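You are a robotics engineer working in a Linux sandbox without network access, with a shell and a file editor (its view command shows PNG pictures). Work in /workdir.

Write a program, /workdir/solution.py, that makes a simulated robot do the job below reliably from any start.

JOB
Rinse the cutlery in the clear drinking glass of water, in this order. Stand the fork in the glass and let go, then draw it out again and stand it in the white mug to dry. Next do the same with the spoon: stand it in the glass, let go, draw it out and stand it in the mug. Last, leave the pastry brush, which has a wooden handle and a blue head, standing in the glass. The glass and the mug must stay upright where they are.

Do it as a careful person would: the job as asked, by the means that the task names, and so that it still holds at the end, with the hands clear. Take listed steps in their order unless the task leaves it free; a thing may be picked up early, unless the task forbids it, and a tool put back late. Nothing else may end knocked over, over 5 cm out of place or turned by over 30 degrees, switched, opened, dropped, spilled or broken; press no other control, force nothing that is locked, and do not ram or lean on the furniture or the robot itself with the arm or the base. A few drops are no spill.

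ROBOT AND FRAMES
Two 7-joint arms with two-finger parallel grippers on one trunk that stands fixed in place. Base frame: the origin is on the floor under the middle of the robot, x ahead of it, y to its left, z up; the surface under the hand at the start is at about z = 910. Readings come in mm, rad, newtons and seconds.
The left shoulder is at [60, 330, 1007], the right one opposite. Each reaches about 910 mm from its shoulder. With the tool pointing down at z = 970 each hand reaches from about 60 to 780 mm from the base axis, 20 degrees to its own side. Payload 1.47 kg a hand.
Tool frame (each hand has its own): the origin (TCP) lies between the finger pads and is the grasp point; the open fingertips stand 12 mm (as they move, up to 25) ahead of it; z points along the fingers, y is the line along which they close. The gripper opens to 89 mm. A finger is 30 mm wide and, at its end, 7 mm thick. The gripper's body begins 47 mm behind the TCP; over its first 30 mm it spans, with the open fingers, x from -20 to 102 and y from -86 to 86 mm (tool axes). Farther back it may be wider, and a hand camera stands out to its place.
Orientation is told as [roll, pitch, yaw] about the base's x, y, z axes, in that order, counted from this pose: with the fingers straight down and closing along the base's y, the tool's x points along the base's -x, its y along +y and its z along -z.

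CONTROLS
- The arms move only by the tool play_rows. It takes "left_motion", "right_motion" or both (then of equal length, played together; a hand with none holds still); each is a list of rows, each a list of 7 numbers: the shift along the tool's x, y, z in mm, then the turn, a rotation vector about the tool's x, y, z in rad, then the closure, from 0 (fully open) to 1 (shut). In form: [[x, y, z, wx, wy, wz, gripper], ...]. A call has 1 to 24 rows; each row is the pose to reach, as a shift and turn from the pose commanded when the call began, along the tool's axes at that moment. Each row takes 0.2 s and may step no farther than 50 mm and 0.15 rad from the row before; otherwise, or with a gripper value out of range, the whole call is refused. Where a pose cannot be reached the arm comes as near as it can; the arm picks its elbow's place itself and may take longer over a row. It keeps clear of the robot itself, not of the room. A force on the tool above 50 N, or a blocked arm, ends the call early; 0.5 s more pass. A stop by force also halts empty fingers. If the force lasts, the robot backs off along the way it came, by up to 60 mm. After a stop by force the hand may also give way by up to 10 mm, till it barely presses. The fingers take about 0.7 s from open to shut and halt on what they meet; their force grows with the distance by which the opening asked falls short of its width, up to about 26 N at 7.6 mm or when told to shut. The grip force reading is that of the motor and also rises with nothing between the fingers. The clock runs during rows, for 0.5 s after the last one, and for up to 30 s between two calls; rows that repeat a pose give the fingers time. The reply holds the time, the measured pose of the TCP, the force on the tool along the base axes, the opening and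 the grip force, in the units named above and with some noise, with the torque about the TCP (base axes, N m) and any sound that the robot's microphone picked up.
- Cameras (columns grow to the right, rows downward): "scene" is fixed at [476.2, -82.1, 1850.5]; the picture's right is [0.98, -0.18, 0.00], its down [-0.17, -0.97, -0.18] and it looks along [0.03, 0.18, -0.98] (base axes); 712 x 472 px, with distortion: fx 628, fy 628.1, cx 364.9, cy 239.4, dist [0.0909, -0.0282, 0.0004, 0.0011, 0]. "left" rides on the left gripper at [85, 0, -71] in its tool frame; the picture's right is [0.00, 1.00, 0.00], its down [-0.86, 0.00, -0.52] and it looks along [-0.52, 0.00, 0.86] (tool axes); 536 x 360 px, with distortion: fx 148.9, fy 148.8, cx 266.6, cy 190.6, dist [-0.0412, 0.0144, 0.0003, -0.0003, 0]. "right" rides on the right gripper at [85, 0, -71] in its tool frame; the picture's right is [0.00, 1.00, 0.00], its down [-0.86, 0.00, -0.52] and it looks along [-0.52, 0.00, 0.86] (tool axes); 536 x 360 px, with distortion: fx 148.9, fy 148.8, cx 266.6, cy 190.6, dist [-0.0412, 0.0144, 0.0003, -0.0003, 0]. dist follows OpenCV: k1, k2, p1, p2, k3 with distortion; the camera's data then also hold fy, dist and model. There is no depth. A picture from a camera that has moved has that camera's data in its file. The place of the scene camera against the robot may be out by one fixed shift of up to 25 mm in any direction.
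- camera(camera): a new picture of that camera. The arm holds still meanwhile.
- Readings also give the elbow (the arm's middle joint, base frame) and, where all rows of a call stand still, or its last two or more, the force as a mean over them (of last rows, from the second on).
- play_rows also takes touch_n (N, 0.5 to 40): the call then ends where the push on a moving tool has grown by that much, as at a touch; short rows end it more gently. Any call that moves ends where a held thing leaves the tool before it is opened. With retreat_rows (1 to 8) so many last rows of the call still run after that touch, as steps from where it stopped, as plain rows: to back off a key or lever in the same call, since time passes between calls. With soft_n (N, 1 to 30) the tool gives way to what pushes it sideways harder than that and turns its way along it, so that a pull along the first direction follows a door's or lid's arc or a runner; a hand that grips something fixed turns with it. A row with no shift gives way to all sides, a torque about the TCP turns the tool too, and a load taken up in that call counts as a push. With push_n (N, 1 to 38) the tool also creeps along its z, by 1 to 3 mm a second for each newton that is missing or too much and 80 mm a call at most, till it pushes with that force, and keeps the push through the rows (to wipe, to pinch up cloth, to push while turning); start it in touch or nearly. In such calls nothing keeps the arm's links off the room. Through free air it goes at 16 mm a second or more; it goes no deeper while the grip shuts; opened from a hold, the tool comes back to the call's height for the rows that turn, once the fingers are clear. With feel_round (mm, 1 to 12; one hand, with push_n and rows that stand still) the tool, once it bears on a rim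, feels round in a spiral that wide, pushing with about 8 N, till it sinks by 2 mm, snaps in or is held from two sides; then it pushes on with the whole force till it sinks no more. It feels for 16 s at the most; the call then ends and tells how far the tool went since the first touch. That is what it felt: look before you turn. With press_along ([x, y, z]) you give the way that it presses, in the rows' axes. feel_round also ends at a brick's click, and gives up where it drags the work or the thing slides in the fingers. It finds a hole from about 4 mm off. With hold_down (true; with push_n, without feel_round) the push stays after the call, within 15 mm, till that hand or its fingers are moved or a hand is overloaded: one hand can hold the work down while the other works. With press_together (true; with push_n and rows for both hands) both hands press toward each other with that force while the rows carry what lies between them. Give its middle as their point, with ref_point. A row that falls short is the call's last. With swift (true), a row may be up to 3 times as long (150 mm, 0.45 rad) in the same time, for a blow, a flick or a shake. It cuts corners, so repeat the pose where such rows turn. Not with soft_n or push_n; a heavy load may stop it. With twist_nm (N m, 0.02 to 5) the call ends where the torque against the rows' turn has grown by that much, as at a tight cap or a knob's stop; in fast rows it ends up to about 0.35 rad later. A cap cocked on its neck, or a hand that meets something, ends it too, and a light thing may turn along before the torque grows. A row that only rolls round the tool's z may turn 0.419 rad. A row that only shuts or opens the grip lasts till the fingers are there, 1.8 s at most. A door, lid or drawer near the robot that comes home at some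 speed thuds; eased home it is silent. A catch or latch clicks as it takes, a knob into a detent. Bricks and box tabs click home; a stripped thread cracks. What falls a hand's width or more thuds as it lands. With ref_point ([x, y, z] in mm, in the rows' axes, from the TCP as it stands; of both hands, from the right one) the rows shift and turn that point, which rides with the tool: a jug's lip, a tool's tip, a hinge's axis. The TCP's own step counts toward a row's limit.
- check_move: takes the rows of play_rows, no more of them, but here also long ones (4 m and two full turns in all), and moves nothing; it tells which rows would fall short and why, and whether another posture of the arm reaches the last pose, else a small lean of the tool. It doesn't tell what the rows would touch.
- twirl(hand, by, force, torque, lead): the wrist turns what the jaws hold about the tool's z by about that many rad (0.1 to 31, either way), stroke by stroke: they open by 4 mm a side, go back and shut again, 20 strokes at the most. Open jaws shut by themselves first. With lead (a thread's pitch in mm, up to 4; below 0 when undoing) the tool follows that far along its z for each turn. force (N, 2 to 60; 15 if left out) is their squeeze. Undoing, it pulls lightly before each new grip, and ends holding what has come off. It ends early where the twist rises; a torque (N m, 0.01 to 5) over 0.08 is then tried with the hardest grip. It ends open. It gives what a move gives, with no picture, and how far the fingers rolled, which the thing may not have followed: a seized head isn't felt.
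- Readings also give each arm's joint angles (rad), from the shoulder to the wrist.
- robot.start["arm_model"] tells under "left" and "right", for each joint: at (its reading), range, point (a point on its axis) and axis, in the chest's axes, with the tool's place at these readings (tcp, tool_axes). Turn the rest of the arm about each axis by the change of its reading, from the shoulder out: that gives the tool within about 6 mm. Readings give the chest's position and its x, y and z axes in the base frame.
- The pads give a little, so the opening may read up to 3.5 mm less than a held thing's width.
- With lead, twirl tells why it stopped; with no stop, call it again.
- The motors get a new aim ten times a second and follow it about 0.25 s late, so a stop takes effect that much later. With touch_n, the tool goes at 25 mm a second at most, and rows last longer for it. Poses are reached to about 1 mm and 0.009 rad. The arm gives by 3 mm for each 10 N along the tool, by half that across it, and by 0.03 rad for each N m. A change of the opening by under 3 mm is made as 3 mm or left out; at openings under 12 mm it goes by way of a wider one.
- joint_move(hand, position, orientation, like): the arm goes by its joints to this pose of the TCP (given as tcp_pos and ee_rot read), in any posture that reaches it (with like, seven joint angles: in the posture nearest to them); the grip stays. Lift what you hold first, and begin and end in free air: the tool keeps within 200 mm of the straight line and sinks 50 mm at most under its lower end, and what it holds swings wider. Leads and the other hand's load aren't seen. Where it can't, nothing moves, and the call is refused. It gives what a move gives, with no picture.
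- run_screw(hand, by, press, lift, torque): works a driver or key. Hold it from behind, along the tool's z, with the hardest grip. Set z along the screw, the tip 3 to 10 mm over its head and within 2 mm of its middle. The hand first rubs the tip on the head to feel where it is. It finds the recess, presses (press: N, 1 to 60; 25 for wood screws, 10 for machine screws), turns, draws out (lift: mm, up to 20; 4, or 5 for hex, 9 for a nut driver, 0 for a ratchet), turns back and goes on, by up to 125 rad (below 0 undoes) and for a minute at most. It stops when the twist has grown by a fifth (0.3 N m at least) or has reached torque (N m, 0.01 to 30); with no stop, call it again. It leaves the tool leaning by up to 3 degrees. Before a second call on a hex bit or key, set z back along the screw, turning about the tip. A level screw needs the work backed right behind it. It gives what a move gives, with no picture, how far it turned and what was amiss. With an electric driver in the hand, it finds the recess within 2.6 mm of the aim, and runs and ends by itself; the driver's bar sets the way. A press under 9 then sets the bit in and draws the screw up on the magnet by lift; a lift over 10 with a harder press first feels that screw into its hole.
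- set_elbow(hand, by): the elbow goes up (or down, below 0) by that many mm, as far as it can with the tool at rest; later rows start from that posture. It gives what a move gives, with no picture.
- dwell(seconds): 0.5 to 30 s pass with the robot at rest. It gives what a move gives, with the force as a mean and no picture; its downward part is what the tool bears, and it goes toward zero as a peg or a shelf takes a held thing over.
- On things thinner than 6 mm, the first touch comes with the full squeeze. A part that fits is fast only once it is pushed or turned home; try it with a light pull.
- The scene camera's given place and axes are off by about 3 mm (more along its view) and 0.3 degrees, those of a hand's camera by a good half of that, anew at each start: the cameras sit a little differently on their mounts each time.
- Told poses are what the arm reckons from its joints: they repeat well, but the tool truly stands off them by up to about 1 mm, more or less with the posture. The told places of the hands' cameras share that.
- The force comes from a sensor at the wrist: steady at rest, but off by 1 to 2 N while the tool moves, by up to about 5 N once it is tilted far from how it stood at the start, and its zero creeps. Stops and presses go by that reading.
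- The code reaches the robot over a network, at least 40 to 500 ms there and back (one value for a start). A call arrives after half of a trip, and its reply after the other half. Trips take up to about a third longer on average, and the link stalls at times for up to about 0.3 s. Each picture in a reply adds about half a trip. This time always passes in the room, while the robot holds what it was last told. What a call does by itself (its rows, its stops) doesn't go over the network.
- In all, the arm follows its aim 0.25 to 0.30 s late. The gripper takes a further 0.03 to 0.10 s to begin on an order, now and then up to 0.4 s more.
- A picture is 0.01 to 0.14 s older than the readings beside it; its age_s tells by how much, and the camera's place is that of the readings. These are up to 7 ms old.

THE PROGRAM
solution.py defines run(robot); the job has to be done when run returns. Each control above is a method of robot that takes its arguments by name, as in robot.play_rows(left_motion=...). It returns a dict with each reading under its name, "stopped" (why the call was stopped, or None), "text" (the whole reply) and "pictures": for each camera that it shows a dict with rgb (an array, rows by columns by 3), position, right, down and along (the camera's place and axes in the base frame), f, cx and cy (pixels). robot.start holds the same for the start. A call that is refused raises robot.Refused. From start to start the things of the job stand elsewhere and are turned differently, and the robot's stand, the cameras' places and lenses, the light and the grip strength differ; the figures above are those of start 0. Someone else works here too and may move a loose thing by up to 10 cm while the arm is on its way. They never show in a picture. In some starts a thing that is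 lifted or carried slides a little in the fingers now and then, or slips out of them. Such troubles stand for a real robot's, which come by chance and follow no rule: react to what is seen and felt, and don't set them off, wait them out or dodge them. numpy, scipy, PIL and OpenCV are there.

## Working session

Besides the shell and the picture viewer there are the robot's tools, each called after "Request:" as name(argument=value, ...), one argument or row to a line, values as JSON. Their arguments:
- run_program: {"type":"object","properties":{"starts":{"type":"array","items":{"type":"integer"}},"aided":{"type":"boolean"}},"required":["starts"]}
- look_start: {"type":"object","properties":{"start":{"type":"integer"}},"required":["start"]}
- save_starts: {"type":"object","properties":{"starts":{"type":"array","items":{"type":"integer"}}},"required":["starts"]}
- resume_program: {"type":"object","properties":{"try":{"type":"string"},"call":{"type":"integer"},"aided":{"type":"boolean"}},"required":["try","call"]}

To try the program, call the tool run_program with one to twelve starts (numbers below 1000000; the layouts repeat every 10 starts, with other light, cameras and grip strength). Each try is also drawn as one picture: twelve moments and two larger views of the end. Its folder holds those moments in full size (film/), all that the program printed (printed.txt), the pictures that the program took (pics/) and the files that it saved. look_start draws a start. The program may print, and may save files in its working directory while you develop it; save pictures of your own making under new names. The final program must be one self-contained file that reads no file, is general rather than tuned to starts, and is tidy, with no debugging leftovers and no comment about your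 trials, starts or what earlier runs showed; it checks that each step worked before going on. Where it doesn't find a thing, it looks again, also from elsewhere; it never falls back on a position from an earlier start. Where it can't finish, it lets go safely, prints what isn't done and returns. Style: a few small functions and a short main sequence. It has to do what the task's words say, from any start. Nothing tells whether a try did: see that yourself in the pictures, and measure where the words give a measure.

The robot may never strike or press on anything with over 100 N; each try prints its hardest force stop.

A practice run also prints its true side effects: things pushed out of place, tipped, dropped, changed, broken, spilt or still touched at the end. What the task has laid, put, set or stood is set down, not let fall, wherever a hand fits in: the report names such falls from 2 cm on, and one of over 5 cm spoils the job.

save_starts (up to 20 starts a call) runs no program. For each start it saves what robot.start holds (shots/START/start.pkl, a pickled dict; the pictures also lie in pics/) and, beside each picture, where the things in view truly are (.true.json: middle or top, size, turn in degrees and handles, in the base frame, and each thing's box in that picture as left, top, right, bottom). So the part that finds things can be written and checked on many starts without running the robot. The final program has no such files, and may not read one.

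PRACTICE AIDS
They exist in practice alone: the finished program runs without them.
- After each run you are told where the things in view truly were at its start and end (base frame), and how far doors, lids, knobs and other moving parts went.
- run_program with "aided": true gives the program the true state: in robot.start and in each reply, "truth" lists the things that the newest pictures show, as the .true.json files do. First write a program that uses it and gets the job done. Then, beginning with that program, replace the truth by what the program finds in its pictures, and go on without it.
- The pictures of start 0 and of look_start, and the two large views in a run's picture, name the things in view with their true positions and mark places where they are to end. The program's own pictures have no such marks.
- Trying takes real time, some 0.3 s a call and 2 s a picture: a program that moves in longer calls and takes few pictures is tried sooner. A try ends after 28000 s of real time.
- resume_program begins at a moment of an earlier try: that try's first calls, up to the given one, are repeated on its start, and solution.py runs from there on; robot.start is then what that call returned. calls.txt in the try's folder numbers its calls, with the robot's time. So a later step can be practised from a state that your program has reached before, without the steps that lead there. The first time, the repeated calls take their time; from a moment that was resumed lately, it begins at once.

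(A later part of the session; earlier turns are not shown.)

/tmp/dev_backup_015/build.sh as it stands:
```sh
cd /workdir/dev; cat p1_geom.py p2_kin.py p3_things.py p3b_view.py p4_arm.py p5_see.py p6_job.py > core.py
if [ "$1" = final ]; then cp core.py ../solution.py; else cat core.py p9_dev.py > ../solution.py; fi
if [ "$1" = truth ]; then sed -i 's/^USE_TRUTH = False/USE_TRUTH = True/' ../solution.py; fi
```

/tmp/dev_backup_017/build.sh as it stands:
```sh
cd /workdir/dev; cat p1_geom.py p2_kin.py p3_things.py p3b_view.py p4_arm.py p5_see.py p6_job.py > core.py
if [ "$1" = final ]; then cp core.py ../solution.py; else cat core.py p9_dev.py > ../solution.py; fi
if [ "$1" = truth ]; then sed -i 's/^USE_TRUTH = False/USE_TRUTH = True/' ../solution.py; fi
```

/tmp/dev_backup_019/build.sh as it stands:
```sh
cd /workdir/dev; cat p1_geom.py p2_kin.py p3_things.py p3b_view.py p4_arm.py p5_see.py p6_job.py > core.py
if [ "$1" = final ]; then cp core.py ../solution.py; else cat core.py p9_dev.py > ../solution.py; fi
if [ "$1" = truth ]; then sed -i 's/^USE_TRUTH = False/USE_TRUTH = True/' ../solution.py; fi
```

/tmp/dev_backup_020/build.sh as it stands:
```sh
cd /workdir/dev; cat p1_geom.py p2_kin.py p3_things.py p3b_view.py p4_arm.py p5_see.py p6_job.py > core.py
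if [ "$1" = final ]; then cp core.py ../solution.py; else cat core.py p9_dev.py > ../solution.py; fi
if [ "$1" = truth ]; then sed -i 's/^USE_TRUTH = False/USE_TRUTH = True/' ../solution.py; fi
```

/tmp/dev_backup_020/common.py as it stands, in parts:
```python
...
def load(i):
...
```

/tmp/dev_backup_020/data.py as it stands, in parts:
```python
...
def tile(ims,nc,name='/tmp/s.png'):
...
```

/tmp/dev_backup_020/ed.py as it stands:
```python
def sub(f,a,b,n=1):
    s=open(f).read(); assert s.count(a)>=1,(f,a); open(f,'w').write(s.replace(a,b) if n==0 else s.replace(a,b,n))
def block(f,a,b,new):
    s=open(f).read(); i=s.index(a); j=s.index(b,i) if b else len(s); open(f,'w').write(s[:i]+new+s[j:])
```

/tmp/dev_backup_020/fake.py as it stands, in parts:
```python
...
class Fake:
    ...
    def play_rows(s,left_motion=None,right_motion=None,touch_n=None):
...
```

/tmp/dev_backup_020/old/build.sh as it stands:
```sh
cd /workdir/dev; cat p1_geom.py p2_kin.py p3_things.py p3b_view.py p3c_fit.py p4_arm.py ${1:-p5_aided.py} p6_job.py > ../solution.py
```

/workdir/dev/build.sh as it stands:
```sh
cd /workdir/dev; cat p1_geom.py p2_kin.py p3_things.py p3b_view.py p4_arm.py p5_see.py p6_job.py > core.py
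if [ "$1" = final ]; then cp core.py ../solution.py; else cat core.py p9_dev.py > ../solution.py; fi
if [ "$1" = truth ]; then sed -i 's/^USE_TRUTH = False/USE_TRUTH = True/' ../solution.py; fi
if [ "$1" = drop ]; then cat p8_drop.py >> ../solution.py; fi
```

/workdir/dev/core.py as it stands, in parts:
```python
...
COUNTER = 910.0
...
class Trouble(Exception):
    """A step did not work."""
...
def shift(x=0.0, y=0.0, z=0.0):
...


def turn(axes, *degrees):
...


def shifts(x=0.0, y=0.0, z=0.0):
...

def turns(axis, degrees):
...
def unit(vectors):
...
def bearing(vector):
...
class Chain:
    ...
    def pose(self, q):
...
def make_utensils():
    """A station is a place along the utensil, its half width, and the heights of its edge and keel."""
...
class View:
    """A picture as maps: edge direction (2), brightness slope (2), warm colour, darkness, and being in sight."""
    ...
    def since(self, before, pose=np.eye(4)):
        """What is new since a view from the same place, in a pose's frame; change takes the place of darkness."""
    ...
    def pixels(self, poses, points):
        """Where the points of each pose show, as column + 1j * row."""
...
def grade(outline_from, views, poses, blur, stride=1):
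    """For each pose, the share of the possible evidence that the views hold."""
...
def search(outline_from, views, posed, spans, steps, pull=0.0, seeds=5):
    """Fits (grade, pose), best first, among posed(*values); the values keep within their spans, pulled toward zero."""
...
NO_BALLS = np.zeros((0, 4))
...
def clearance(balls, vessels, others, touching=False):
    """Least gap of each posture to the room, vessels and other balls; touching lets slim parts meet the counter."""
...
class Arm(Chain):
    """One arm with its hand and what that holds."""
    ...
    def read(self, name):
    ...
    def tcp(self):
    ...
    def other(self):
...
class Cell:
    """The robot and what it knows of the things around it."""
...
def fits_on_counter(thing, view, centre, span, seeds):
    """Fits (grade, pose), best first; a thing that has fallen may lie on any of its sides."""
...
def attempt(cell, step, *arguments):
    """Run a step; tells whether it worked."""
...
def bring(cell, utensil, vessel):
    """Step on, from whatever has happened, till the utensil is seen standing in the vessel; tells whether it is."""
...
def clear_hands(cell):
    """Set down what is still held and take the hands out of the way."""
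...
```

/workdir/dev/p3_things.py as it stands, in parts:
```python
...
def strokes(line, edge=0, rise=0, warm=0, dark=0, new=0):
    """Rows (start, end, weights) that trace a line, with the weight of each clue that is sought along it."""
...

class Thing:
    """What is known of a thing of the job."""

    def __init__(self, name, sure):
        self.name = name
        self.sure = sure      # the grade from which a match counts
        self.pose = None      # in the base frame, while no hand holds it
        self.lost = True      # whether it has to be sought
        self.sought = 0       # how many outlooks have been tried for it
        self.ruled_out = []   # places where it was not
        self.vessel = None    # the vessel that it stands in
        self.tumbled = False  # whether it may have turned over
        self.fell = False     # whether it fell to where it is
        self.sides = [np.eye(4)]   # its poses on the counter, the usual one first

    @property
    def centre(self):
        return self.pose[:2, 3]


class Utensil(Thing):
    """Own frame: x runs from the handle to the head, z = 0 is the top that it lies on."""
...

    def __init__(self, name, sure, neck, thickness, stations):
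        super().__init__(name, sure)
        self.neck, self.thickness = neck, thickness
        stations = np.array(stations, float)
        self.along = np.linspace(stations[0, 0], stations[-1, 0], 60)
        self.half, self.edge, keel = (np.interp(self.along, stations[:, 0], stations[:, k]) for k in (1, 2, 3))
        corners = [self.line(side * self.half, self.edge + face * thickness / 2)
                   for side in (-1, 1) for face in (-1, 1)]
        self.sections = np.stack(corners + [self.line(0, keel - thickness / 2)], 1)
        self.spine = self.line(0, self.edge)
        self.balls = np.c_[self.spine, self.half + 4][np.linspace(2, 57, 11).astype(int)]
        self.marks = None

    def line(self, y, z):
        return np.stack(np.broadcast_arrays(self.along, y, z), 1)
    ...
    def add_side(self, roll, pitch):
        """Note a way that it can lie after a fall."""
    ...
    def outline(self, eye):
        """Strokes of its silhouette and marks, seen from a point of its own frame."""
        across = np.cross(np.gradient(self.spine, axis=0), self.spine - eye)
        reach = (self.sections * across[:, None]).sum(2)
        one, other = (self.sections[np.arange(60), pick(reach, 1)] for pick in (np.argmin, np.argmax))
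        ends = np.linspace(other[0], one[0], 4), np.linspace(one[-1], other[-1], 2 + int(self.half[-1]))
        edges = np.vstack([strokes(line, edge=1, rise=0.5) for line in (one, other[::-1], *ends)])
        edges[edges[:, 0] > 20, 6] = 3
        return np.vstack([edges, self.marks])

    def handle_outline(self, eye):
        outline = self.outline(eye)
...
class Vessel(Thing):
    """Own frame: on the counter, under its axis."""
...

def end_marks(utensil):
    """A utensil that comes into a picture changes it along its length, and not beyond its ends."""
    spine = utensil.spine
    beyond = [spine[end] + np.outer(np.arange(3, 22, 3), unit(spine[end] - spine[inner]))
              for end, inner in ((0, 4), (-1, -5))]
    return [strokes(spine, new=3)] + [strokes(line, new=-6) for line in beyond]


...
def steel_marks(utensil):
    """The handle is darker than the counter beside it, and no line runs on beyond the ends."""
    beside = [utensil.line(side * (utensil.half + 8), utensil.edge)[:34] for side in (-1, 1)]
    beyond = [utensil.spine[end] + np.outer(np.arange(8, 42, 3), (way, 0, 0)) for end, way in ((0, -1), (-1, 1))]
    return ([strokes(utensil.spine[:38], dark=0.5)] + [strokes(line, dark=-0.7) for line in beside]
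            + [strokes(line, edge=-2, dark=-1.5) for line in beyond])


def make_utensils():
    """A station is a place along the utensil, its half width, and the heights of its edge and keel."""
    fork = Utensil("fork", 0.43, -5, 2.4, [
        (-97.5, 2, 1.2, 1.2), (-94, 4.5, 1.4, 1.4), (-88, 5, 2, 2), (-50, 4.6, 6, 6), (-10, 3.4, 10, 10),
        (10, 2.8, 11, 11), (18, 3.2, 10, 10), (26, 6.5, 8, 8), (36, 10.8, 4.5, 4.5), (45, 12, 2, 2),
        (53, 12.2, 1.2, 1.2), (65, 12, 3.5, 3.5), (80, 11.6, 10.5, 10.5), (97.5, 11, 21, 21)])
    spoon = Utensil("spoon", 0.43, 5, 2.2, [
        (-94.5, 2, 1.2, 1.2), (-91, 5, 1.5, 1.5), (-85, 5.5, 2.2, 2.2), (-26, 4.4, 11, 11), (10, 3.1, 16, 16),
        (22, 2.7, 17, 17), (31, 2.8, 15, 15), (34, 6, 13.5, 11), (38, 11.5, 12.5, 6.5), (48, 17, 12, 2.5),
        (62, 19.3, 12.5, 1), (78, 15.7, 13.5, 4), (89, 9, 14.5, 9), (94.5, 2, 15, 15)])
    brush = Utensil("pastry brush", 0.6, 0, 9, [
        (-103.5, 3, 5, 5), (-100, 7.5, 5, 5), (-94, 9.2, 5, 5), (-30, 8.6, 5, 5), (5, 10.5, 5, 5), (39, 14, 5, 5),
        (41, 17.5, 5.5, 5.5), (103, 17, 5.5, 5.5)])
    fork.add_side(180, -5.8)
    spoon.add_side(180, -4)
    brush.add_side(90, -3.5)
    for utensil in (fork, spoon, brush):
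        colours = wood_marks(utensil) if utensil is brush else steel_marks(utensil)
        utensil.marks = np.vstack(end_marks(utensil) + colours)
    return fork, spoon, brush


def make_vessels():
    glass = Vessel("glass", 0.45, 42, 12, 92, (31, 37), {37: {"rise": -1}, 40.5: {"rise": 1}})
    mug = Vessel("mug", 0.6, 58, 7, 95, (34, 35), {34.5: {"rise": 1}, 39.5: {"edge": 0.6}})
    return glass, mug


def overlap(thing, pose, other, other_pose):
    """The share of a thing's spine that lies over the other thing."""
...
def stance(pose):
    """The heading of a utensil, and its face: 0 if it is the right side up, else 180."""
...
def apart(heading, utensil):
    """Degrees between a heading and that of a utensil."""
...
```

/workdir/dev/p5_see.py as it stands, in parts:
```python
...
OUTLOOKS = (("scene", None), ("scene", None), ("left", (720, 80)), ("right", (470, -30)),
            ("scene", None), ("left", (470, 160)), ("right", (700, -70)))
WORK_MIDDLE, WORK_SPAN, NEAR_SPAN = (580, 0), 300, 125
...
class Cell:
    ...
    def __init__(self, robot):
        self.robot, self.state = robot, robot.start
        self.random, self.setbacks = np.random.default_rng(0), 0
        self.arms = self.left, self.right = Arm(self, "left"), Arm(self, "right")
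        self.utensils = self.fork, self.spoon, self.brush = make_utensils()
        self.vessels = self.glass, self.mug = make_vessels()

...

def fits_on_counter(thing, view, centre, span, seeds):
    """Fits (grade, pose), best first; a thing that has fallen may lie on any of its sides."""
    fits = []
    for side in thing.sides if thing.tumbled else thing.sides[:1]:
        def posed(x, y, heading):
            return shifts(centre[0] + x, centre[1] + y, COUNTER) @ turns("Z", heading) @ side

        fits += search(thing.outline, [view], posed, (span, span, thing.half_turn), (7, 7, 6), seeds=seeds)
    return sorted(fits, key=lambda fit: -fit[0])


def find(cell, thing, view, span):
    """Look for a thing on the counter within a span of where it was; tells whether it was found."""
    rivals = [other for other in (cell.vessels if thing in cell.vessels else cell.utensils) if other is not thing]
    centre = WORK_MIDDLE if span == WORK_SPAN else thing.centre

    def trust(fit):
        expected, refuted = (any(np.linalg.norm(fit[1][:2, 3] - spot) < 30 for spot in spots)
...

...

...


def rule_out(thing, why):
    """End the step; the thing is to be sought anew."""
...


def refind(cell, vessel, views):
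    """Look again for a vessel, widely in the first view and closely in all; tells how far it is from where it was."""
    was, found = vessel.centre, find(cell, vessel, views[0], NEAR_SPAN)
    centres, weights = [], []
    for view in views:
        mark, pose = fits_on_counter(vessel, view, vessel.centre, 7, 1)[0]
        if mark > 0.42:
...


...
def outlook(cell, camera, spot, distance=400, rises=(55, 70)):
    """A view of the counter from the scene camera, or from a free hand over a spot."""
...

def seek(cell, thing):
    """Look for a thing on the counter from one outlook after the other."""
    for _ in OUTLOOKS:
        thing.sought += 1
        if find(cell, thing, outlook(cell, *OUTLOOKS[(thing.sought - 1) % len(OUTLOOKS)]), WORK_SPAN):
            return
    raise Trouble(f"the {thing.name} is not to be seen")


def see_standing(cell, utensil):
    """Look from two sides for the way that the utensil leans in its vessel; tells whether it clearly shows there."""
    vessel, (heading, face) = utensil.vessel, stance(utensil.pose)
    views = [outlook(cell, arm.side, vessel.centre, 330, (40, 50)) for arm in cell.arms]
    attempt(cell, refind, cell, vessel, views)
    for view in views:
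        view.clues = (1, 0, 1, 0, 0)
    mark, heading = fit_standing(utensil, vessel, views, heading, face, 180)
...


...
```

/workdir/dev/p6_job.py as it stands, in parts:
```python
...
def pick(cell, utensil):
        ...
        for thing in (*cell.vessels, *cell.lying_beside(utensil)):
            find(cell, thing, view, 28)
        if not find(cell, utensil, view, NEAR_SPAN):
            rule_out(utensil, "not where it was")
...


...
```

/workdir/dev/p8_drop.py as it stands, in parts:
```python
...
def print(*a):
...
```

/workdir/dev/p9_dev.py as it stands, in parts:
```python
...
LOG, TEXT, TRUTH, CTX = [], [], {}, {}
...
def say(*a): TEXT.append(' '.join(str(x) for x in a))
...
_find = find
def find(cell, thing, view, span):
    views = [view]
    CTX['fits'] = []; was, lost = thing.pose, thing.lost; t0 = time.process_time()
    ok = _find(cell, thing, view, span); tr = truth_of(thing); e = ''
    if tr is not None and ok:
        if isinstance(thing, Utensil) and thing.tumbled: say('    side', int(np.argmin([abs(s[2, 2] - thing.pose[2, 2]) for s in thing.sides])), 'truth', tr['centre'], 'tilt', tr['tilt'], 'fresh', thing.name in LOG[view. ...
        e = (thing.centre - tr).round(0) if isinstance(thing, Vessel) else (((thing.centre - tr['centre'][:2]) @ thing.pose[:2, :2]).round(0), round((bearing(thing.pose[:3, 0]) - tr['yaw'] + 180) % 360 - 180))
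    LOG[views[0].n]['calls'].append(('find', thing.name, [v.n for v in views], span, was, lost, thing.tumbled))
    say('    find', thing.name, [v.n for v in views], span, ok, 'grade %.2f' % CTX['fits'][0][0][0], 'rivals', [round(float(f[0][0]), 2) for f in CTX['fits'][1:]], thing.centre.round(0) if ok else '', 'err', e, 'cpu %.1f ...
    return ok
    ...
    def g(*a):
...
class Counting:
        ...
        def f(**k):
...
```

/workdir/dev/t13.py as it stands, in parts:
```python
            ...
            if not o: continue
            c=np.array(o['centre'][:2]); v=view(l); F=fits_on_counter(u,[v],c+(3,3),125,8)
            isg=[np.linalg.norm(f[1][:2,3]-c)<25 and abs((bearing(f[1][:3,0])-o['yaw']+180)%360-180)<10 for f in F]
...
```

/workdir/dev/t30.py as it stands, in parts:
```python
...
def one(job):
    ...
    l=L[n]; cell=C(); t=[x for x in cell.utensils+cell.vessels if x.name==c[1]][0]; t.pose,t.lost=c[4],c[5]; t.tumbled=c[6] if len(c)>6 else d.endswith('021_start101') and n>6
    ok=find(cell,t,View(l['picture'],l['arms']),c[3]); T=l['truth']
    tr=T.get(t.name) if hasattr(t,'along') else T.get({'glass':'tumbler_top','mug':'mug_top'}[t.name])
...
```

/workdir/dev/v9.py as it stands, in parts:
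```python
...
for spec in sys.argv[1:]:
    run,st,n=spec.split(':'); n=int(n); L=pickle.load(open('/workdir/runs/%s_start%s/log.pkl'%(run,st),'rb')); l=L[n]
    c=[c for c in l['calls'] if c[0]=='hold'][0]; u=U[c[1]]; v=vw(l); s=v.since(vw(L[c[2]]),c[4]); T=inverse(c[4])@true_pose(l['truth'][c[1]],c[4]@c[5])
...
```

```bash
cd /workdir/dev; python ev.py '022_*' | cut -c1-420
```

```text
== 022_start110 3 not done[ g0.55 take@0 w8.0] 
  fork left [ 501. 217. 1138.] call 72  BAD#11(-135,68,-63) miss#12 !is not where it was; BAD#13(-317,79,-63) BAD#14(189,-51,124) BAD#15(-167,106,-66) miss#16 !is not where it was; BAD#17(59,42,126) [s0/4/z923 g0.48 take@-37 w10.4] 
  fork right [ 491. 221. 1047.] call 154  [s0/1/z922 g0.46 take@-37 w10.0] lay_down 
  fork right [ 538. 0. 1034.] call 186  [s0/0/z921 g0.62 take@-5 w8.4] 
  fork right [ 487. 22. 1049.] call 224  BAD#25(-108,182,-123) miss#26 !is not where it was; BAD#29(2,-2,-180) BAD#30(6,-2,-179) [s0/99/z919 g0.50 take@75 w4.0] HOLD#32[0.3,0.32] !does not show well in right ; HOLD#34[0.3,0.33] !does not show well in right ; HOLD#36[0.28,0.31] !does not show well in right ; HOLD#38[0.3,0.32] !does not show well in right ; lay_down [s0/1/z920 g0.51 take@5 w8.4] [ g0.56 take@5 w7.6] 
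  spoon left [ 595. 236. 1183.] call 492  seek_in 
  spoon left [ 600. 248. 1194.] call 526  seek_in !left hand missed spoon; !left hand missed spoon; seek_in !left arm has no clear way; !left arm has no clear way; seek_in miss#68 miss#69 miss#70 miss#71 miss#72 miss#73 miss#74 !is not to be seen; miss#75 miss#76 miss#77 miss#78 miss#79 miss#80 miss#81 !is not to be seen; miss#82 miss#83 miss#84 miss#85 miss#86 miss#87 BAD#88(221,-338,178) !is out of reach; miss#89 m
== 022_start111 5 not done[ g0.58 take@-2 w8.1] 
  fork right [ 485. 54. 1047.] call 32  [s0/0/z921 g0.58 take@-2 w8.4] 
  fork left [ 513. 208. 1200.] call 84  miss#11 miss#12 BAD#13(-107,-34,21) miss#14 !is not where it was; BAD#15(16,317,113) BAD#16(130,315,116) !right arm has no clear way; miss#17 !is not where it was; miss#18 miss#19 BAD#20(-440,-367,108) BAD#21(-374,347,109) miss#22 !is not where it was; miss#23 miss#24 BAD#25(10,-80,19) miss#26 !is not where it was; miss#27 miss#28 BAD#29(116,85,-167) miss#30 !is not where it wa
== 022_start112 4 not done[ g0.41 take@-8 w8.4] 
  fork right [ 508. 176. 1046.] call 31  [s0/0/z921 g0.43 take@-7 w8.1] 
  fork right [ 492. 29. 1056.] call 71  [s0/0/z921 g0.47 take@-5 w8.4] 
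  fork right [ 486. 98. 1044.] call 102  [s0/0/z921 g0.44 take@-5 w8.4] 
  fork left [ 362. 128. 1156.] call 198  miss#22 miss#23 miss#24 BAD#25(-40,-39,116) miss#26 !is not where it was; miss#27 miss#28 miss#29 miss#30 miss#31 miss#32 miss#33 !is not to be seen; miss#34 miss#35 miss#36 miss#37 miss#38 miss#39 miss#40 !is not to be seen; miss#41 miss#42 miss#43 miss#44 miss#45 miss#46 miss#47 !is not to be seen; miss#48 miss#49 miss#50 miss#51 miss#52 miss#53 miss#54 !is not to be seen; m
== 022_start113 1 not done[ g0.53 take@1 w8.2] 
  fork right [ 528. 226. 1048.] call 41  [s0/1/z922 g0.50 take@1 w8.2] 
  fork left [ 484. 116. 1136.] call 98  miss#14 miss#15 miss#16 miss#17 miss#18 [s1/175/z912 g0.50 take@7 w7.4] 
  fork left [ 661. 188. 1147.] call 168  [s0/0/z921 g0.60 take@-8 w8.6] 
  fork left [ 764. 180. 1186.] call 231  lay_down [s1/0/z921 g0.55 take@-3 w8.2] [ g0.52 take@8 w8.2] 
  spoon right [ 428. 162. 1058.] call 423  miss#50 miss#51 miss#52 miss#53 [s0/17/z919 g0.47 take@8 w8.2] 
  spoon right [ 417. 204. 1047.] call 465  [s0/4/z919 g0.51 take@8 w7.0] seek_in [ g0.77 take@-12 w19.1] 
  pastry brush right [ 372. -60. 1055.] call 613  miss#77 miss#78 miss#79 miss#80 miss#81 miss#82 miss#83 !is not to be seen; miss#84 miss#85 miss#86 miss#87 miss#88 miss#89 miss#90 !is not to be seen; miss#91 miss#92 miss#93 miss#94 miss#95 miss#96 miss#97 !is not to be seen; miss#98 miss#99 miss#100 miss#101 miss#102 miss#103 miss#104 !is not to be seen; miss#105 miss#106 miss#107 miss#108 miss#109 miss#110 miss#11
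== 022_start114 5 not donemiss#2 miss#3 miss#4 miss#5 miss#6 [ g0.41 take@-5 w8.4] 
  fork right [ 488. 23. 1048.] call 63  [s0/0/z921 g0.46 take@-5 w8.0] 
  fork left [ 602. 231. 1196.] call 122  miss#16 miss#17 BAD#18(9,-193,6) miss#19 !is not where it was; BAD#20(-374,-188,-90) miss#21 !is not where it was; miss#22 miss#23 miss#24 miss#25 miss#26 BAD#27(-39,-183,-176) miss#28 !is not where it was; miss#29 miss#30 BAD#31(36,639,0) miss#32 !is not where it was; miss#33 miss#34 miss#35 miss#36 miss#37 miss#38 miss#39 !is not to be seen; miss#40 miss#41 miss#42 miss#43 m
== 022_start115 5 not done[ g0.58 take@-23 w8.8] 
  fork left [ 501. 97. 1118.] call 55  [s1/4/z927 g0.41 take@-3 w8.0] 
  fork right [ 494. 24. 1075.] call 91  [s1/5/z927 g0.41 take@-38 w10.5] lay_down [s0/0/z921 g0.57 take@-5 w8.4] 
  fork right [ 499. -13. 1102.] call 140  BAD#15(1,-4,-176) miss#16 !is not where it was; miss#17 BAD#18(-0,216,-84) miss#19 !is not where it was; miss#20 miss#21 miss#22 miss#23 miss#24 miss#25 BAD#26(-132,153,-29) miss#27 !is not where it was; BAD#28(472,94,64) !is out of reach; miss#29 miss#30 miss#31 miss#32 miss#33 BAD#34(2,-237,106) miss#35 !is not where it was; miss#36 miss#37 miss#38 miss#39 miss#40 miss#41 m
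```

```bash
cd /workdir/dev; cat > v10.py <<'EOF'
# crops round the true utensil, with the grade of each side near the truth and the best in the view
from data import *
import sys
U={u.name[0]:u for u in make_utensils()}; ims=[]
for spec in sys.argv[1:]:
  run,st,name,ns=spec.split(':'); L=pickle.load(open('/workdir/runs/%s_start%s/log.pkl'%(run,st),'rb')); u=U[name]; u.tumbled=True
  for n in map(int,ns.split(',')):
    l=L[n]; v=View(l['picture'],l['arms']); t=l['truth'][u.name]; sides=u.sides; g=[]
    for s in sides:
        u.sides=[s]; f=fits_on_counter(u,v,t['centre'][:2],28,3)[0]; g.append('%.2f/%d'%(f[0],(bearing(f[1][:3,0])-t['yaw']+180)%360-180))
    u.sides=sides
    print(st,n,l['camera'],t['centre'],'tilt',t['tilt'],u.name in l['fresh'],g)
    p=v.pixels(np.eye(4)[None],np.array([t['centre']]))[0,0]; r=80; H,W=v.grey.shape
    x0=int(np.clip(p.real-r,0,W-2*r)); y0=int(np.clip(p.imag-r,0,H-2*r))
    a=cv2.resize(l['picture']['rgb'][y0:y0+2*r,x0:x0+2*r],None,fx=2,fy=2,interpolation=cv2.INTER_CUBIC); a=np.uint8(np.clip(a*(150/np.median(a)),0,255))
    cv2.putText(a,st+' %d'%n,(3,14),0,.5,(255,255,0),1); ims.append(a)
tile(ims,4)
EOF
OMP_NUM_THREADS=1 python v10.py 022:115:f:15,16,18,19 022:110:f:11,17,29,30 022:113:f:14,16 022:113:s:50,52
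```

```text
115 15 right [486.0, 59.0, 913.0] tilt 168 True ['0.46/-175', '0.45/1']
115 16 right [486.0, 59.0, 913.0] tilt 168 True ['0.44/-178', '0.45/2']
115 18 left [486.0, 59.0, 913.0] tilt 168 True ['0.40/-178', '0.38/0']
115 19 right [486.0, 59.0, 913.0] tilt 168 True ['0.45/0', '0.50/0']
110 11 scene [469.0, 186.0, 923.0] tilt 4 True ['0.40/0', '0.41/2']
110 17 left [469.0, 186.0, 923.0] tilt 4 True ['0.39/0', '0.33/-1']
110 29 right [472.0, 69.0, 919.0] tilt 99 True ['0.41/-179', '0.42/-3']
110 30 right [472.0, 69.0, 919.0] tilt 99 True ['0.38/-179', '0.38/-6']
113 14 scene [474.0, 132.0, 912.0] tilt 175 True ['0.56/0', '0.56/0']
113 16 left [474.0, 132.0, 912.0] tilt 175 True ['0.44/0', '0.47/0']
113 50 scene [409.0, 210.0, 919.0] tilt 17 True ['0.43/3', '0.42/3']
113 52 left [409.0, 210.0, 919.0] tilt 17 True ['0.35/13', '0.36/19']
```

View /tmp/s.png

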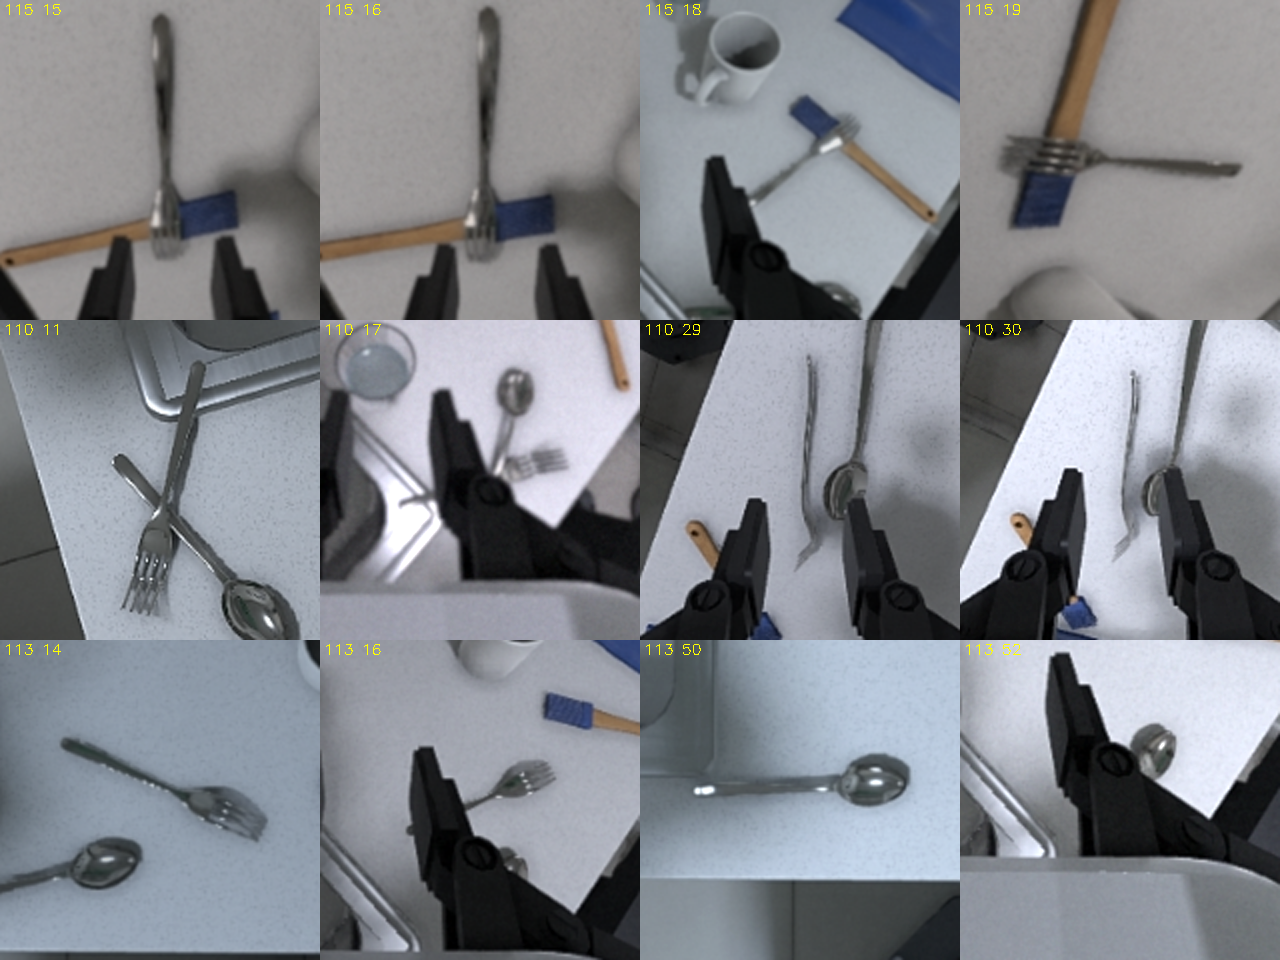

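```bash
cd /workdir/dev; python - <<'EOF'
from ed import *
f='p3_things.py'
sub(f,'''        edges[edges[:, 0] > 20, 6] = 3
        return np.vstack([edges, self.marks])
''','''        edges[edges[:, 0] > 20, 6] = 3
        beside = [strokes(line[:34], dark=self.beside) for line in (one - 8 * unit(across), other + 8 * unit(across))]
        return np.vstack([edges, self.marks, *beside])
''')
sub(f,'''        self.marks = None
''','''        self.marks = None
        self.beside = 0 if 'brush' in name else -0.7
''')
sub(f,'''    beside = [utensil.line(side * (utensil.half + 8), utensil.edge)[:34] for side in (-1, 1)]
''','')
sub(f,'''    return ([strokes(utensil.spine[:38], dark=0.5)] + [strokes(line, dark=-0.7) for line in beside]
            + [strokes(line, edge=-2, dark=-1.5) for line in beyond])
''','''    return [strokes(utensil.spine[:38], dark=0.5)] + [strokes(line, edge=-2, dark=-1.5) for line in beyond]
''')
sub(f,'''    fork.add_side(180, -5.8)
''','''    fork.add_side(180, -5.8)
    fork.add_side(97, -3)
    fork.add_side(-97, -3)
''')
EOF
sh build.sh; cat > t31.py <<'EOF'
from data import *
import sys
U={u.name:u for u in make_utensils()}
def one(job):
    d,n,name=job; L=pickle.load(open(d+'/log.pkl','rb')); l=L[n]; u=U[name]; t=l['truth'][name]
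    v=View(l['picture'],l['arms']); b=View(L[0]['picture'],L[0]['arms']); s=v.since(b); out='%s %d %s z%d tilt %d'%(d[-3:],n,name[:5],t['centre'][2],t['tilt'])
    for views in ([s],[v,s]):
        fits=[]
        for k,side in enumerate(u.sides):
            fits+=[(*f,k) for f in search(u.outline,views,lambda x,y,h:shifts(580+x,y,COUNTER)@turns('Z',h)@side,(300,300,180),(7,7,6),seeds=8)]
        near=lambda f:np.linalg.norm(f[1][:2,3]-t['centre'][:2])<32; good=lambda f:near(f) and abs((bearing(f[1][:3,0])-t['yaw']+180)%360-180)<12
        best=lambda c:max([f for f in fits if c(f)],key=lambda f:f[0],default=(0,np.eye(4),9))
        g,w,f=best(good),best(lambda f:near(f) and not good(f)),best(lambda f:not near(f))
        out+=' | true %.2f s%d flip %.2f false %.2f s%d %s'%(g[0],g[2],w[0],f[0],f[2],f[1][:2,3].round())
    return out
if __name__=='__main__':
    jobs=[]
    for pat in sys.argv[1:]:
        for d in sorted(glob.glob('/workdir/runs/'+pat)):
            seen=set()
            for n,l in enumerate(pickle.load(open(d+'/log.pkl','rb'))):
                for c in l['calls']:
                    if c[0]=='find' and c[3]==300 and l['camera']=='scene' and n>7 and c[1] in U and c[1] in l['fresh'] and 900<l['truth'][c[1]]['centre'][2]<950:
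                        key=c[1],tuple(l['truth'][c[1]]['centre'])
                        if key not in seen: seen.add(key); jobs.append((d,n,c[1]))
    import multiprocessing as mp
    for r in mp.Pool(2).imap(one,jobs): print(r,flush=True)
EOF
time OMP_NUM_THREADS=1 python t31.py '022_*' '021_*' '019_start99' '017_start74'
```

```text
110 11 fork z923 tilt 4 | true 0.51 s0 flip 0.46 false 0.47 s3 [471. 119.] | true 0.46 s0 flip 0.36 false 0.44 s3 [471. 119.]
110 20 fork z922 tilt 1 | true 0.54 s1 flip 0.45 false 0.50 s2 [497. 130.] | true 0.51 s1 flip 0.34 false 0.44 s2 [500. 126.]
110 22 fork z921 tilt 0 | true 0.63 s1 flip 0.55 false 0.51 s2 [497. 130.] | true 0.59 s1 flip 0.48 false 0.45 s3 [474. 124.]
110 25 fork z919 tilt 99 | true 0.60 s2 flip 0.52 false 0.49 s0 [495. 133.] | true 0.52 s2 flip 0.43 false 0.48 s1 [491. 135.]
112 9 fork z921 tilt 0 | true 0.57 s1 flip 0.49 false 0.47 s2 [499. 144.] | true 0.54 s1 flip 0.43 false 0.41 s0 [481. 160.]
112 11 fork z921 tilt 0 | true 0.57 s1 flip 0.50 false 0.47 s2 [500. 146.] | true 0.54 s1 flip 0.44 false 0.41 s0 [485. 161.]
113 9 fork z922 tilt 1 | true 0.27 s0 flip 0.24 false 0.20 s2 [577. 249.] | true 0.36 s1 flip 0.29 false 0.31 s2 [561. 227.]
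113 14 fork z912 tilt 175 | true 0.67 s2 flip 0.53 false 0.51 s2 [516. 173.] | true 0.59 s2 flip 0.43 false 0.43 s2 [519. 175.]
113 23 fork z921 tilt 0 | true 0.65 s0 flip 0.58 false 0.55 s3 [647. 136.] | true 0.62 s0 flip 0.49 false 0.46 s1 [575. 129.]
113 28 fork z922 tilt 1 | true 0.68 s0 flip 0.58 false 0.61 s2 [742. 217.] | true 0.66 s0 flip 0.46 false 0.50 s0 [744. 222.]
113 50 spoon z919 tilt 17 | true 0.49 s1 flip 0.46 false 0.45 s1 [543. 227.] | true 0.46 s1 flip 0.33 false 0.00 s9 [0. 0.]
113 57 spoon z919 tilt 4 | true 0.50 s1 flip 0.42 false 0.39 s1 [544. 225.] | true 0.54 s1 flip 0.33 false 0.32 s1 [391. 271.]
114 8 spoon z919 tilt 0 | true 0.00 s9 flip 0.00 false 0.05 s1 [779. 250.] | true 0.26 s1 flip 0.15 false 0.17 s1 [441. 164.]
114 9 pastr z916 tilt 0 | true 0.25 s1 flip 0.00 false 0.18 s1 [ 406. -118.] | true 0.49 s0 flip 0.00 false 0.23 s0 [301. -28.]
114 12 fork z921 tilt 0 | true 0.62 s0 flip 0.50 false 0.48 s2 [516. 158.] | true 0.59 s0 flip 0.43 false 0.43 s0 [509. 148.]
115 8 fork z927 tilt 4 | true 0.52 s2 flip 0.49 false 0.46 s0 [612. 214.] | true 0.49 s0 flip 0.41 false 0.40 s3 [490. 114.]
115 11 fork z927 tilt 5 | true 0.52 s1 flip 0.47 false 0.45 s0 [612. 214.] | true 0.48 s1 flip 0.39 false 0.34 s3 [476.  78.]
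115 14 fork z913 tilt 168 | true 0.56 s0 flip 0.53 false 0.45 s0 [612. 214.] | true 0.52 s0 flip 0.43 false 0.38 s2 [500.  99.]
101 38 fork z913 tilt 176 | true 0.59 s1 flip 0.54 false 0.47 s3 [432. 126.] | true 0.54 s1 flip 0.44 false 0.37 s2 [446.  44.]
t99 8 fork z921 tilt 0 | true 0.32 s2 flip 0.26 false 0.27 s2 [494. 193.] | true 0.39 s1 flip 0.32 false 0.28 s3 [512. 106.]
t99 31 spoon z919 tilt 17 | true 0.43 s1 flip 0.37 false 0.40 s1 [501. 155.] | true 0.45 s1 flip 0.30 false 0.28 s1 [391. 274.]
t74 43 pastr z925 tilt 90 | true 0.46 s1 flip 0.38 false 0.35 s1 [315. 164.] | true 0.60 s1 flip 0.38 false 0.34 s1 [ 424. -104.]
real	5m24.884s
user	10m27.300s
sys	0m11.217s
```

```bash
cd /workdir/dev; python - <<'EOF'
from ed import *
f='p3_things.py'
sub(f,'''    def __init__(self, name, sure, neck, thickness, stations):
        super().__init__(name, sure)
        self.neck, self.thickness = neck, thickness
''','''    def __init__(self, name, sure, steel, neck, thickness, stations):
        super().__init__(name, sure)
        self.steel, self.neck, self.thickness = steel, neck, thickness
''')
sub(f,'''        self.marks = None
        self.beside = 0 if 'brush' in name else -0.7
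''','''        self.marks = np.vstack(end_marks(self.spine) + (steel_marks if steel else wood_marks)(self.spine))
''')
sub(f,'''        beside = [strokes(line[:34], dark=self.beside) for line in (one - 8 * unit(across), other + 8 * unit(across))]
''','''        beside = [strokes(line[:34], dark=-0.7 * self.steel)
                  for line in (one - 8 * unit(across), other + 8 * unit(across))]
''')
block(f,'def end_marks','def make_utensils','')
sub(f,'class Thing:','''def end_marks(spine):
    """A utensil that comes into a picture changes it along its length, and not beyond its ends."""
    beyond = [spine[end] + np.outer(np.arange(3, 22, 3), unit(spine[end] - spine[inner]))
              for end, inner in ((0, 4), (-1, -5))]
    return [strokes(spine, new=3)] + [strokes(line, new=-6) for line in beyond]


def wood_marks(spine):
    """The handle is warm in colour and the head is blue."""
    return [strokes(spine[:42], warm=2.5), strokes(spine[43:], warm=-5)]


def steel_marks(spine):
    """The handle is darker than the counter, and no line runs on beyond the ends."""
    beyond = [spine[end] + np.outer(np.arange(8, 42, 3), (way, 0, 0)) for end, way in ((0, -1), (-1, 1))]
    return [strokes(spine[:38], dark=0.5)] + [strokes(line, edge=-2, dark=-1.5) for line in beyond]


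class Thing:''')
sub(f,'Utensil("fork", 0.43, -5, 2.4, [','Utensil("fork", sure=0.43, steel=True, neck=-5, thickness=2.4, stations=[')
sub(f,'Utensil("spoon", 0.43, 5, 2.2, [','Utensil("spoon", sure=0.43, steel=True, neck=5, thickness=2.2, stations=[')
sub(f,'Utensil("pastry brush", 0.6, 0, 9, [','Utensil("pastry brush", sure=0.6, steel=False, neck=0, thickness=9, stations=[')
block(f,'    fork.add_side(180','    return fork, spoon, brush','''    for utensil, roll, pitch in ((fork, 180, -6), (fork, 97, -3), (fork, -97, -3), (spoon, 180, -4), (brush, 90, -3.5)):
        utensil.add_side(roll, pitch)
''')
sub(f,'''Vessel("glass", 0.45, 42, 12, 92, (31, 37), {37''','''Vessel("glass", sure=0.45, radius=42, floor=12, rim=92, bores=(31, 37),
                   rings={37''')
sub(f,'''Vessel("mug", 0.6, 58, 7, 95, (34, 35), {34.5''','''Vessel("mug", sure=0.6, radius=58, floor=7, rim=95, bores=(34, 35),
                 rings={34.5''')

f='p5_see.py'
block(f,'def fits_on_counter','def rule_out','''def fits_on_counter(thing, views, centre, span, seeds):
    """Fits (grade, pose), best first; a thing that has fallen may lie on any of its sides."""
    fits = []
    for number, side in enumerate(thing.sides if thing.tumbled else thing.sides[:1]):
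        def posed(x, y, heading):
            return shifts(centre[0] + x, centre[1] + y, COUNTER) @ turns("Z", heading) @ side

        found = search(thing.outline, views, posed, (span, span, thing.half_turn), (7, 7, 6), seeds=seeds)
        fits += [(mark - 0.02 * (number > 0), pose) for mark, pose in found]
    return sorted(fits, key=lambda fit: -fit[0])


def trust(thing, mark, pose):
    """A fit's grade, raised where the thing is expected and lowered where it cannot well be."""
    spot = pose[:2, 3]
    if not thing.lost and np.linalg.norm(spot - thing.centre) < 30 and apart(stance(pose)[0], thing) < 20:
        return mark * (1.3 if thing.tumbled else 1.15)
    refuted = any(np.linalg.norm(spot - other) < 30 for other in thing.ruled_out)
    taken = clearance(np.array([[*spot, COUNTER + 10, 0]]), [], NO_BALLS) < 0
    return mark * (0.8 if refuted or taken else 1)


def outdone(thing, mark, pose, rival, views):
    """Whether what a fit has found is rather the rival; what has fallen is not taken for a rival that is elsewhere."""
    centre, span = (rival.centre, 28) if thing.tumbled and rival.pose is not None else (pose[:2, 3], 50)
    rival_mark, rival_pose = fits_on_counter(rival, views, centre, span, 3)[0]
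    return rival_mark > mark and overlap(thing, pose, rival, rival_pose) > 0.45


def find(cell, thing, views, span):
    """Look for a thing on the counter within a span of where it was; tells whether it was found."""
    rivals = [other for other in (cell.vessels if thing in cell.vessels else cell.utensils) if other is not thing]
    fits = fits_on_counter(thing, views, WORK_MIDDLE if span == WORK_SPAN else thing.centre, span, 3 + span // 25)
    for fit in sorted(fits, key=lambda fit: -trust(thing, *fit)):
        if trust(thing, *fit) < thing.sure:
            break
        if not any(outdone(thing, *fit, rival, views) for rival in rivals):
            cell.note(thing, fit[1])
            return True
    return False


''')
sub(f,'find(cell, vessel, views[0], NEAR_SPAN)','find(cell, vessel, views[:1], NEAR_SPAN)')
sub(f,'fits_on_counter(vessel, view, vessel.centre','fits_on_counter(vessel, [view], vessel.centre')
block(f,'def seek(','def see_standing','''def seek(cell, thing):
    """Look for a thing on the counter from one outlook after the other; what has fallen shows as a change."""
    for _ in OUTLOOKS:
        camera, spot = OUTLOOKS[thing.sought % len(OUTLOOKS)]
        thing.sought += 1
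        view = outlook(cell, camera, spot)
        if camera == "scene":
            cell.first_view = cell.first_view or view
            if thing.tumbled and find(cell, thing, [view, view.since(cell.first_view)], WORK_SPAN):
                return
        if find(cell, thing, [view], WORK_SPAN):
            return
    raise Trouble(f"the {thing.name} is not to be seen")


''')
sub(f,'''        self.random, self.setbacks = np.random.default_rng(0), 0
''','''        self.random, self.setbacks, self.first_view = np.random.default_rng(0), 0, None
''')
f='p6_job.py'
sub(f,'find(cell, thing, view, 28)','find(cell, thing, [view], 28)')
sub(f,'find(cell, utensil, view, NEAR_SPAN)','find(cell, utensil, [view], NEAR_SPAN)')
f='p9_dev.py'
sub(f,'''def find(cell, thing, view, span):
    views = [view]
''','''def find(cell, thing, views, span):
    view = views[0]
''')
sub(f,'_find(cell, thing, view, span)','_find(cell, thing, views, span)')
sub(f,"thing.name, [v.n for v in views], span, ok, 'grade %.2f' % CTX['fits'][0][0][0], 'rivals', [round(float(f[0][0]), 2) for f in CTX['fits'][1:]]","thing.name, [view.n], span, ok, 'grade %.2f' % max(f[0][0] for f in CTX['fits'][:k]), 'rivals', [round(float(f[0][0]), 2) for f in CTX['fits'][k:k + 4]]")
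sub(f,"    CTX['fits'] = []; was, lost","    k = len(thing.sides) if thing.tumbled else 1\n    CTX['fits'] = []; was, lost")
sub(f,"np.argmin([abs(s[2, 2] - thing.pose[2, 2]) for s in thing.sides])","np.argmin([abs(s[2, 1:3] - thing.pose[2, 1:3]).sum() for s in thing.sides])")
sub('t30.py',"View(l['picture'],l['arms']),c[3])","[View(l['picture'],l['arms'])],c[3])")
sub('v10.py',"fits_on_counter(u,v,","fits_on_counter(u,[v],")
EOF
sh build.sh; cat > t32.py <<'EOF'
# own-camera finds of fallen utensils, with the prior at the truth plus an offset
from data import *
import sys
class C:
    def __init__(s): s.utensils=make_utensils(); s.vessels=make_vessels()
    def note(s,t,p): t.pose=p
def one(job):
    d,n,name=job; l=pickle.load(open(d+'/log.pkl','rb'))[n]; cell=C()
    for u in cell.utensils:
        t=l['truth'].get(u.name)
        if t: u.pose=shift(t['centre'][0]+10,t['centre'][1]-10,COUNTER)@turn('Z',t['yaw']+2); u.lost=False
    u=[u for u in cell.utensils if u.name==name][0]; u.tumbled=True; t=l['truth'][name]; v=View(l['picture'],l['arms'])
    ok=find(cell,u,[v],125); e=((u.centre-t['centre'][:2])@turn('Z',t['yaw'])[:2,:2]).round()
    return '%s %d %s z%d tilt %d'%(d[-3:],n,name[:5],t['centre'][2],t['tilt']),ok,'tilt %d'%np.degrees(np.arccos(u.pose[2,2])),e,round((bearing(u.pose[:3,0])-t['yaw']+180)%360-180),grade(u.outline,[v],u.pose[None],0)
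if __name__=='__main__':
    jobs=[]
    for pat in sys.argv[1:]:
        for d in sorted(glob.glob('/workdir/runs/'+pat)):
            seen=set()
            for n,l in enumerate(pickle.load(open(d+'/log.pkl','rb'))):
                for c in l['calls']:
                    if c[0]=='find' and c[3]==125 and l['step']=='pick' and n>7 and c[1] in l['fresh'] and np.linalg.norm(c[4][:3,3]-l['truth'][c[1]]['centre'])<45 and (len(c)<7 or c[6]):
                        key=c[1],tuple(l['truth'][c[1]]['centre'])
                        if key not in seen: seen.add(key); jobs.append((d,n,c[1]))
    import multiprocessing as mp
    for r in mp.Pool(2).imap(one,jobs): print(*r,flush=True)
EOF
time OMP_NUM_THREADS=1 python t32.py '022_*' '021_start101' '017_start74'
```

```text
110 19 fork z923 tilt 4 True tilt 0 [-3.  1.] -1 [0.47]/workdir/dev/t32.py:14: RuntimeWarning: invalid value encountered in arccos
  return '%s %d %s z%d tilt %d'%(d[-3:],n,name[:5],t['centre'][2],t['tilt']),ok,'tilt %d'%np.degrees(np.arccos(u.pose[2,2])),e,round((bearing(u.pose[:3,0])-t['yaw']+180)%360-180),grade(u.outline,[v],u.pose[None],0)
multiprocessing.pool.RemoteTraceback: 
"""
Traceback (most recent call last):
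  File "/workdir/dev/t32.py", line 14, in one
    return '%s %d %s z%d tilt %d'%(d[-3:],n,name[:5],t['centre'][2],t['tilt']),ok,'tilt %d'%np.degrees(np.arccos(u.pose[2,2])),e,round((bearing(u.pose[:3,0])-t['yaw']+180)%360-180),grade(u.outline,[v],u.pose[None],0)
                                                                                  ~~~~~~~~~^~~~~~~~~~~~~~~~~~~~~~~~~~~~~~~~~~~
ValueError: cannot convert float NaN to integer
"""

The above exception was the direct cause of the following exception:

Traceback (most recent call last):
  File "/workdir/dev/t32.py", line 26, in <module>
    for r in mp.Pool(2).imap(one,jobs): print(*r,flush=True)
             ~~~~~~~~~~~~~~~^^^^^^^^^^
ValueError: cannot convert float NaN to integer

real	0m3.520s
user	0m5.667s
sys	0m0.544s
```

```bash
cd /workdir/dev; sed -i 's/np.arccos(u.pose\[2,2\])/np.arccos(np.clip(u.pose[2,2],-1,1))/' t32.py; time OMP_NUM_THREADS=1 python t32.py '022_*' '021_start101' '017_start74'
```

```text
110 19 fork z923 tilt 4 True tilt 0 [-3.  1.] -1 [0.47]
110 21 fork z922 tilt 1 True tilt 0 [-4. -0.] -1 [0.46]
110 23 fork z921 tilt 0 True tilt 0 [-4. -2.] 0 [0.62]
110 28 fork z919 tilt 99 True tilt 96 [-1. 14.] -2 [0.51]
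110 40 fork z920 tilt 1 True tilt 173 [-6. -3.] 0 [0.54]
111 8 fork z921 tilt 0 True tilt 0 [-1.  4.] 0 [0.58]
112 10 fork z921 tilt 0 True tilt 0 [-2. -2.] 0 [0.47]
112 12 fork z921 tilt 0 True tilt 0 [-9.  1.] -2 [0.44]
113 10 fork z922 tilt 1 True tilt 0 [-2. -0.] 0 [0.53]
113 20 fork z912 tilt 175 True tilt 173 [-0. -1.] 0 [0.55]
113 24 fork z921 tilt 0 True tilt 0 [-3. -2.] 0 [0.61]
113 29 fork z922 tilt 1 True tilt 0 [0. 1.] -2 [0.52]
113 31 fork z921 tilt 0 True tilt 0 [1. 1.] 0 [0.55]
113 55 spoon z919 tilt 17 True tilt 0 [-3.  8.] -2 [0.47]
113 58 spoon z919 tilt 4 True tilt 0 [10.  5.] 1 [0.49]
114 13 fork z921 tilt 0 True tilt 0 [-4. -0.] -1 [0.46]
115 9 fork z927 tilt 4 True tilt 0 [9. 3.] -1 [0.41]
115 12 fork z927 tilt 5 True tilt 173 [-2.  1.] -1 [0.43]
115 13 fork z921 tilt 0 True tilt 0 [-2. -0.] 0 [0.57]
115 15 fork z913 tilt 168 True tilt 173 [-3.  5.] 2 [0.45]
101 8 fork z921 tilt 0 True tilt 0 [ 1. -0.] -1 [0.6]
101 37 fork z913 tilt 176 True tilt 173 [-1. -0.] -1 [0.57]
t74 24 spoon z919 tilt 0 True tilt 0 [-2. -2.] -2 [0.54]
t74 41 pastr z916 tilt 0 True tilt 0 [-4.  1.] 0 [0.82]
t74 46 pastr z925 tilt 90 True tilt 90 [-4.  6.] -1 [0.87]
real	0m32.455s
user	1m1.977s
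sys	0m0.885s
```

```bash
cd /workdir/dev; cat > p8_drop.py <<'EOF'

# ================= development: injected drops =================
DROP = {'left': {}, 'count': 0}
def arm_drop():
    r = DROP['rng']; k = r.random()
    DROP['count'] = 0 if k < .35 else int(r.integers(1, 4)) if k < .6 else int(r.integers(4, 11))
_call = Arm.call
def call(s, control, **a):
    if s.load and s.side == 'right' and not s.other.load and DROP['left'].get(s.load.name, 0) > 0:
        DROP['count'] -= 1
        if DROP['count'] < 0:
            key, robot, c = s.side + '_motion', s.cell.robot, 1 - (float(s.read('gripper_width')) + 7) / 89
            if control == 'play_rows' and 'touch_n' not in a:
                rows = np.array(a[key]); rows[DROP['rng'].integers(len(rows)):, 6] = c
                robot.play_rows(**{key: rows.tolist()})
            elif control != 'play_rows': getattr(robot, control)(**a)
            robot.play_rows(**{key: [[0] * 6 + [c]] * 3})
            s.cell.state = robot.play_rows(**{key: [[0] * 6 + [0.6]] * 3})
            say('DROP', s.load.name, s.side, s.tcp[:3, 3].round(0), 'call', CTX['n'], 't', 0)
            DROP['left'][s.load.name] -= 1; arm_drop(); s.cell.setbacks = 2
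            control, a = 'play_rows', {key: [[0] * 6 + [1]] * 3}
    return _call(s, control, **a)
Arm.call = call
_seek = seek
def seek(cell, thing):
    try: _seek(cell, thing)
    except Trouble: cell.setbacks += 20; raise
def _run(robot):
    DROP['rng'] = np.random.default_rng(int(robot.start['left_tcp_pos'][0] * 10 + robot.start['right_tcp_pos'][1] ** 2))
    DROP['left'] = {'fork': 4, 'spoon': 3, 'pastry brush': 2}; arm_drop()
    cell = Cell(robot)
    for thing in (*cell.vessels, *cell.utensils): attempt(cell, seek, cell, thing)
    for u, v in ((cell.fork, cell.mug), (cell.spoon, cell.mug), (cell.brush, cell.glass)):
        if not bring(cell, u, v): print('not done', u.name); clear_hands(cell)
_print = print
def print(*a):
    if not str(a[0]).startswith('setback'): _print(*a)
EOF
sh build.sh drop
```

```text
(no output)
```

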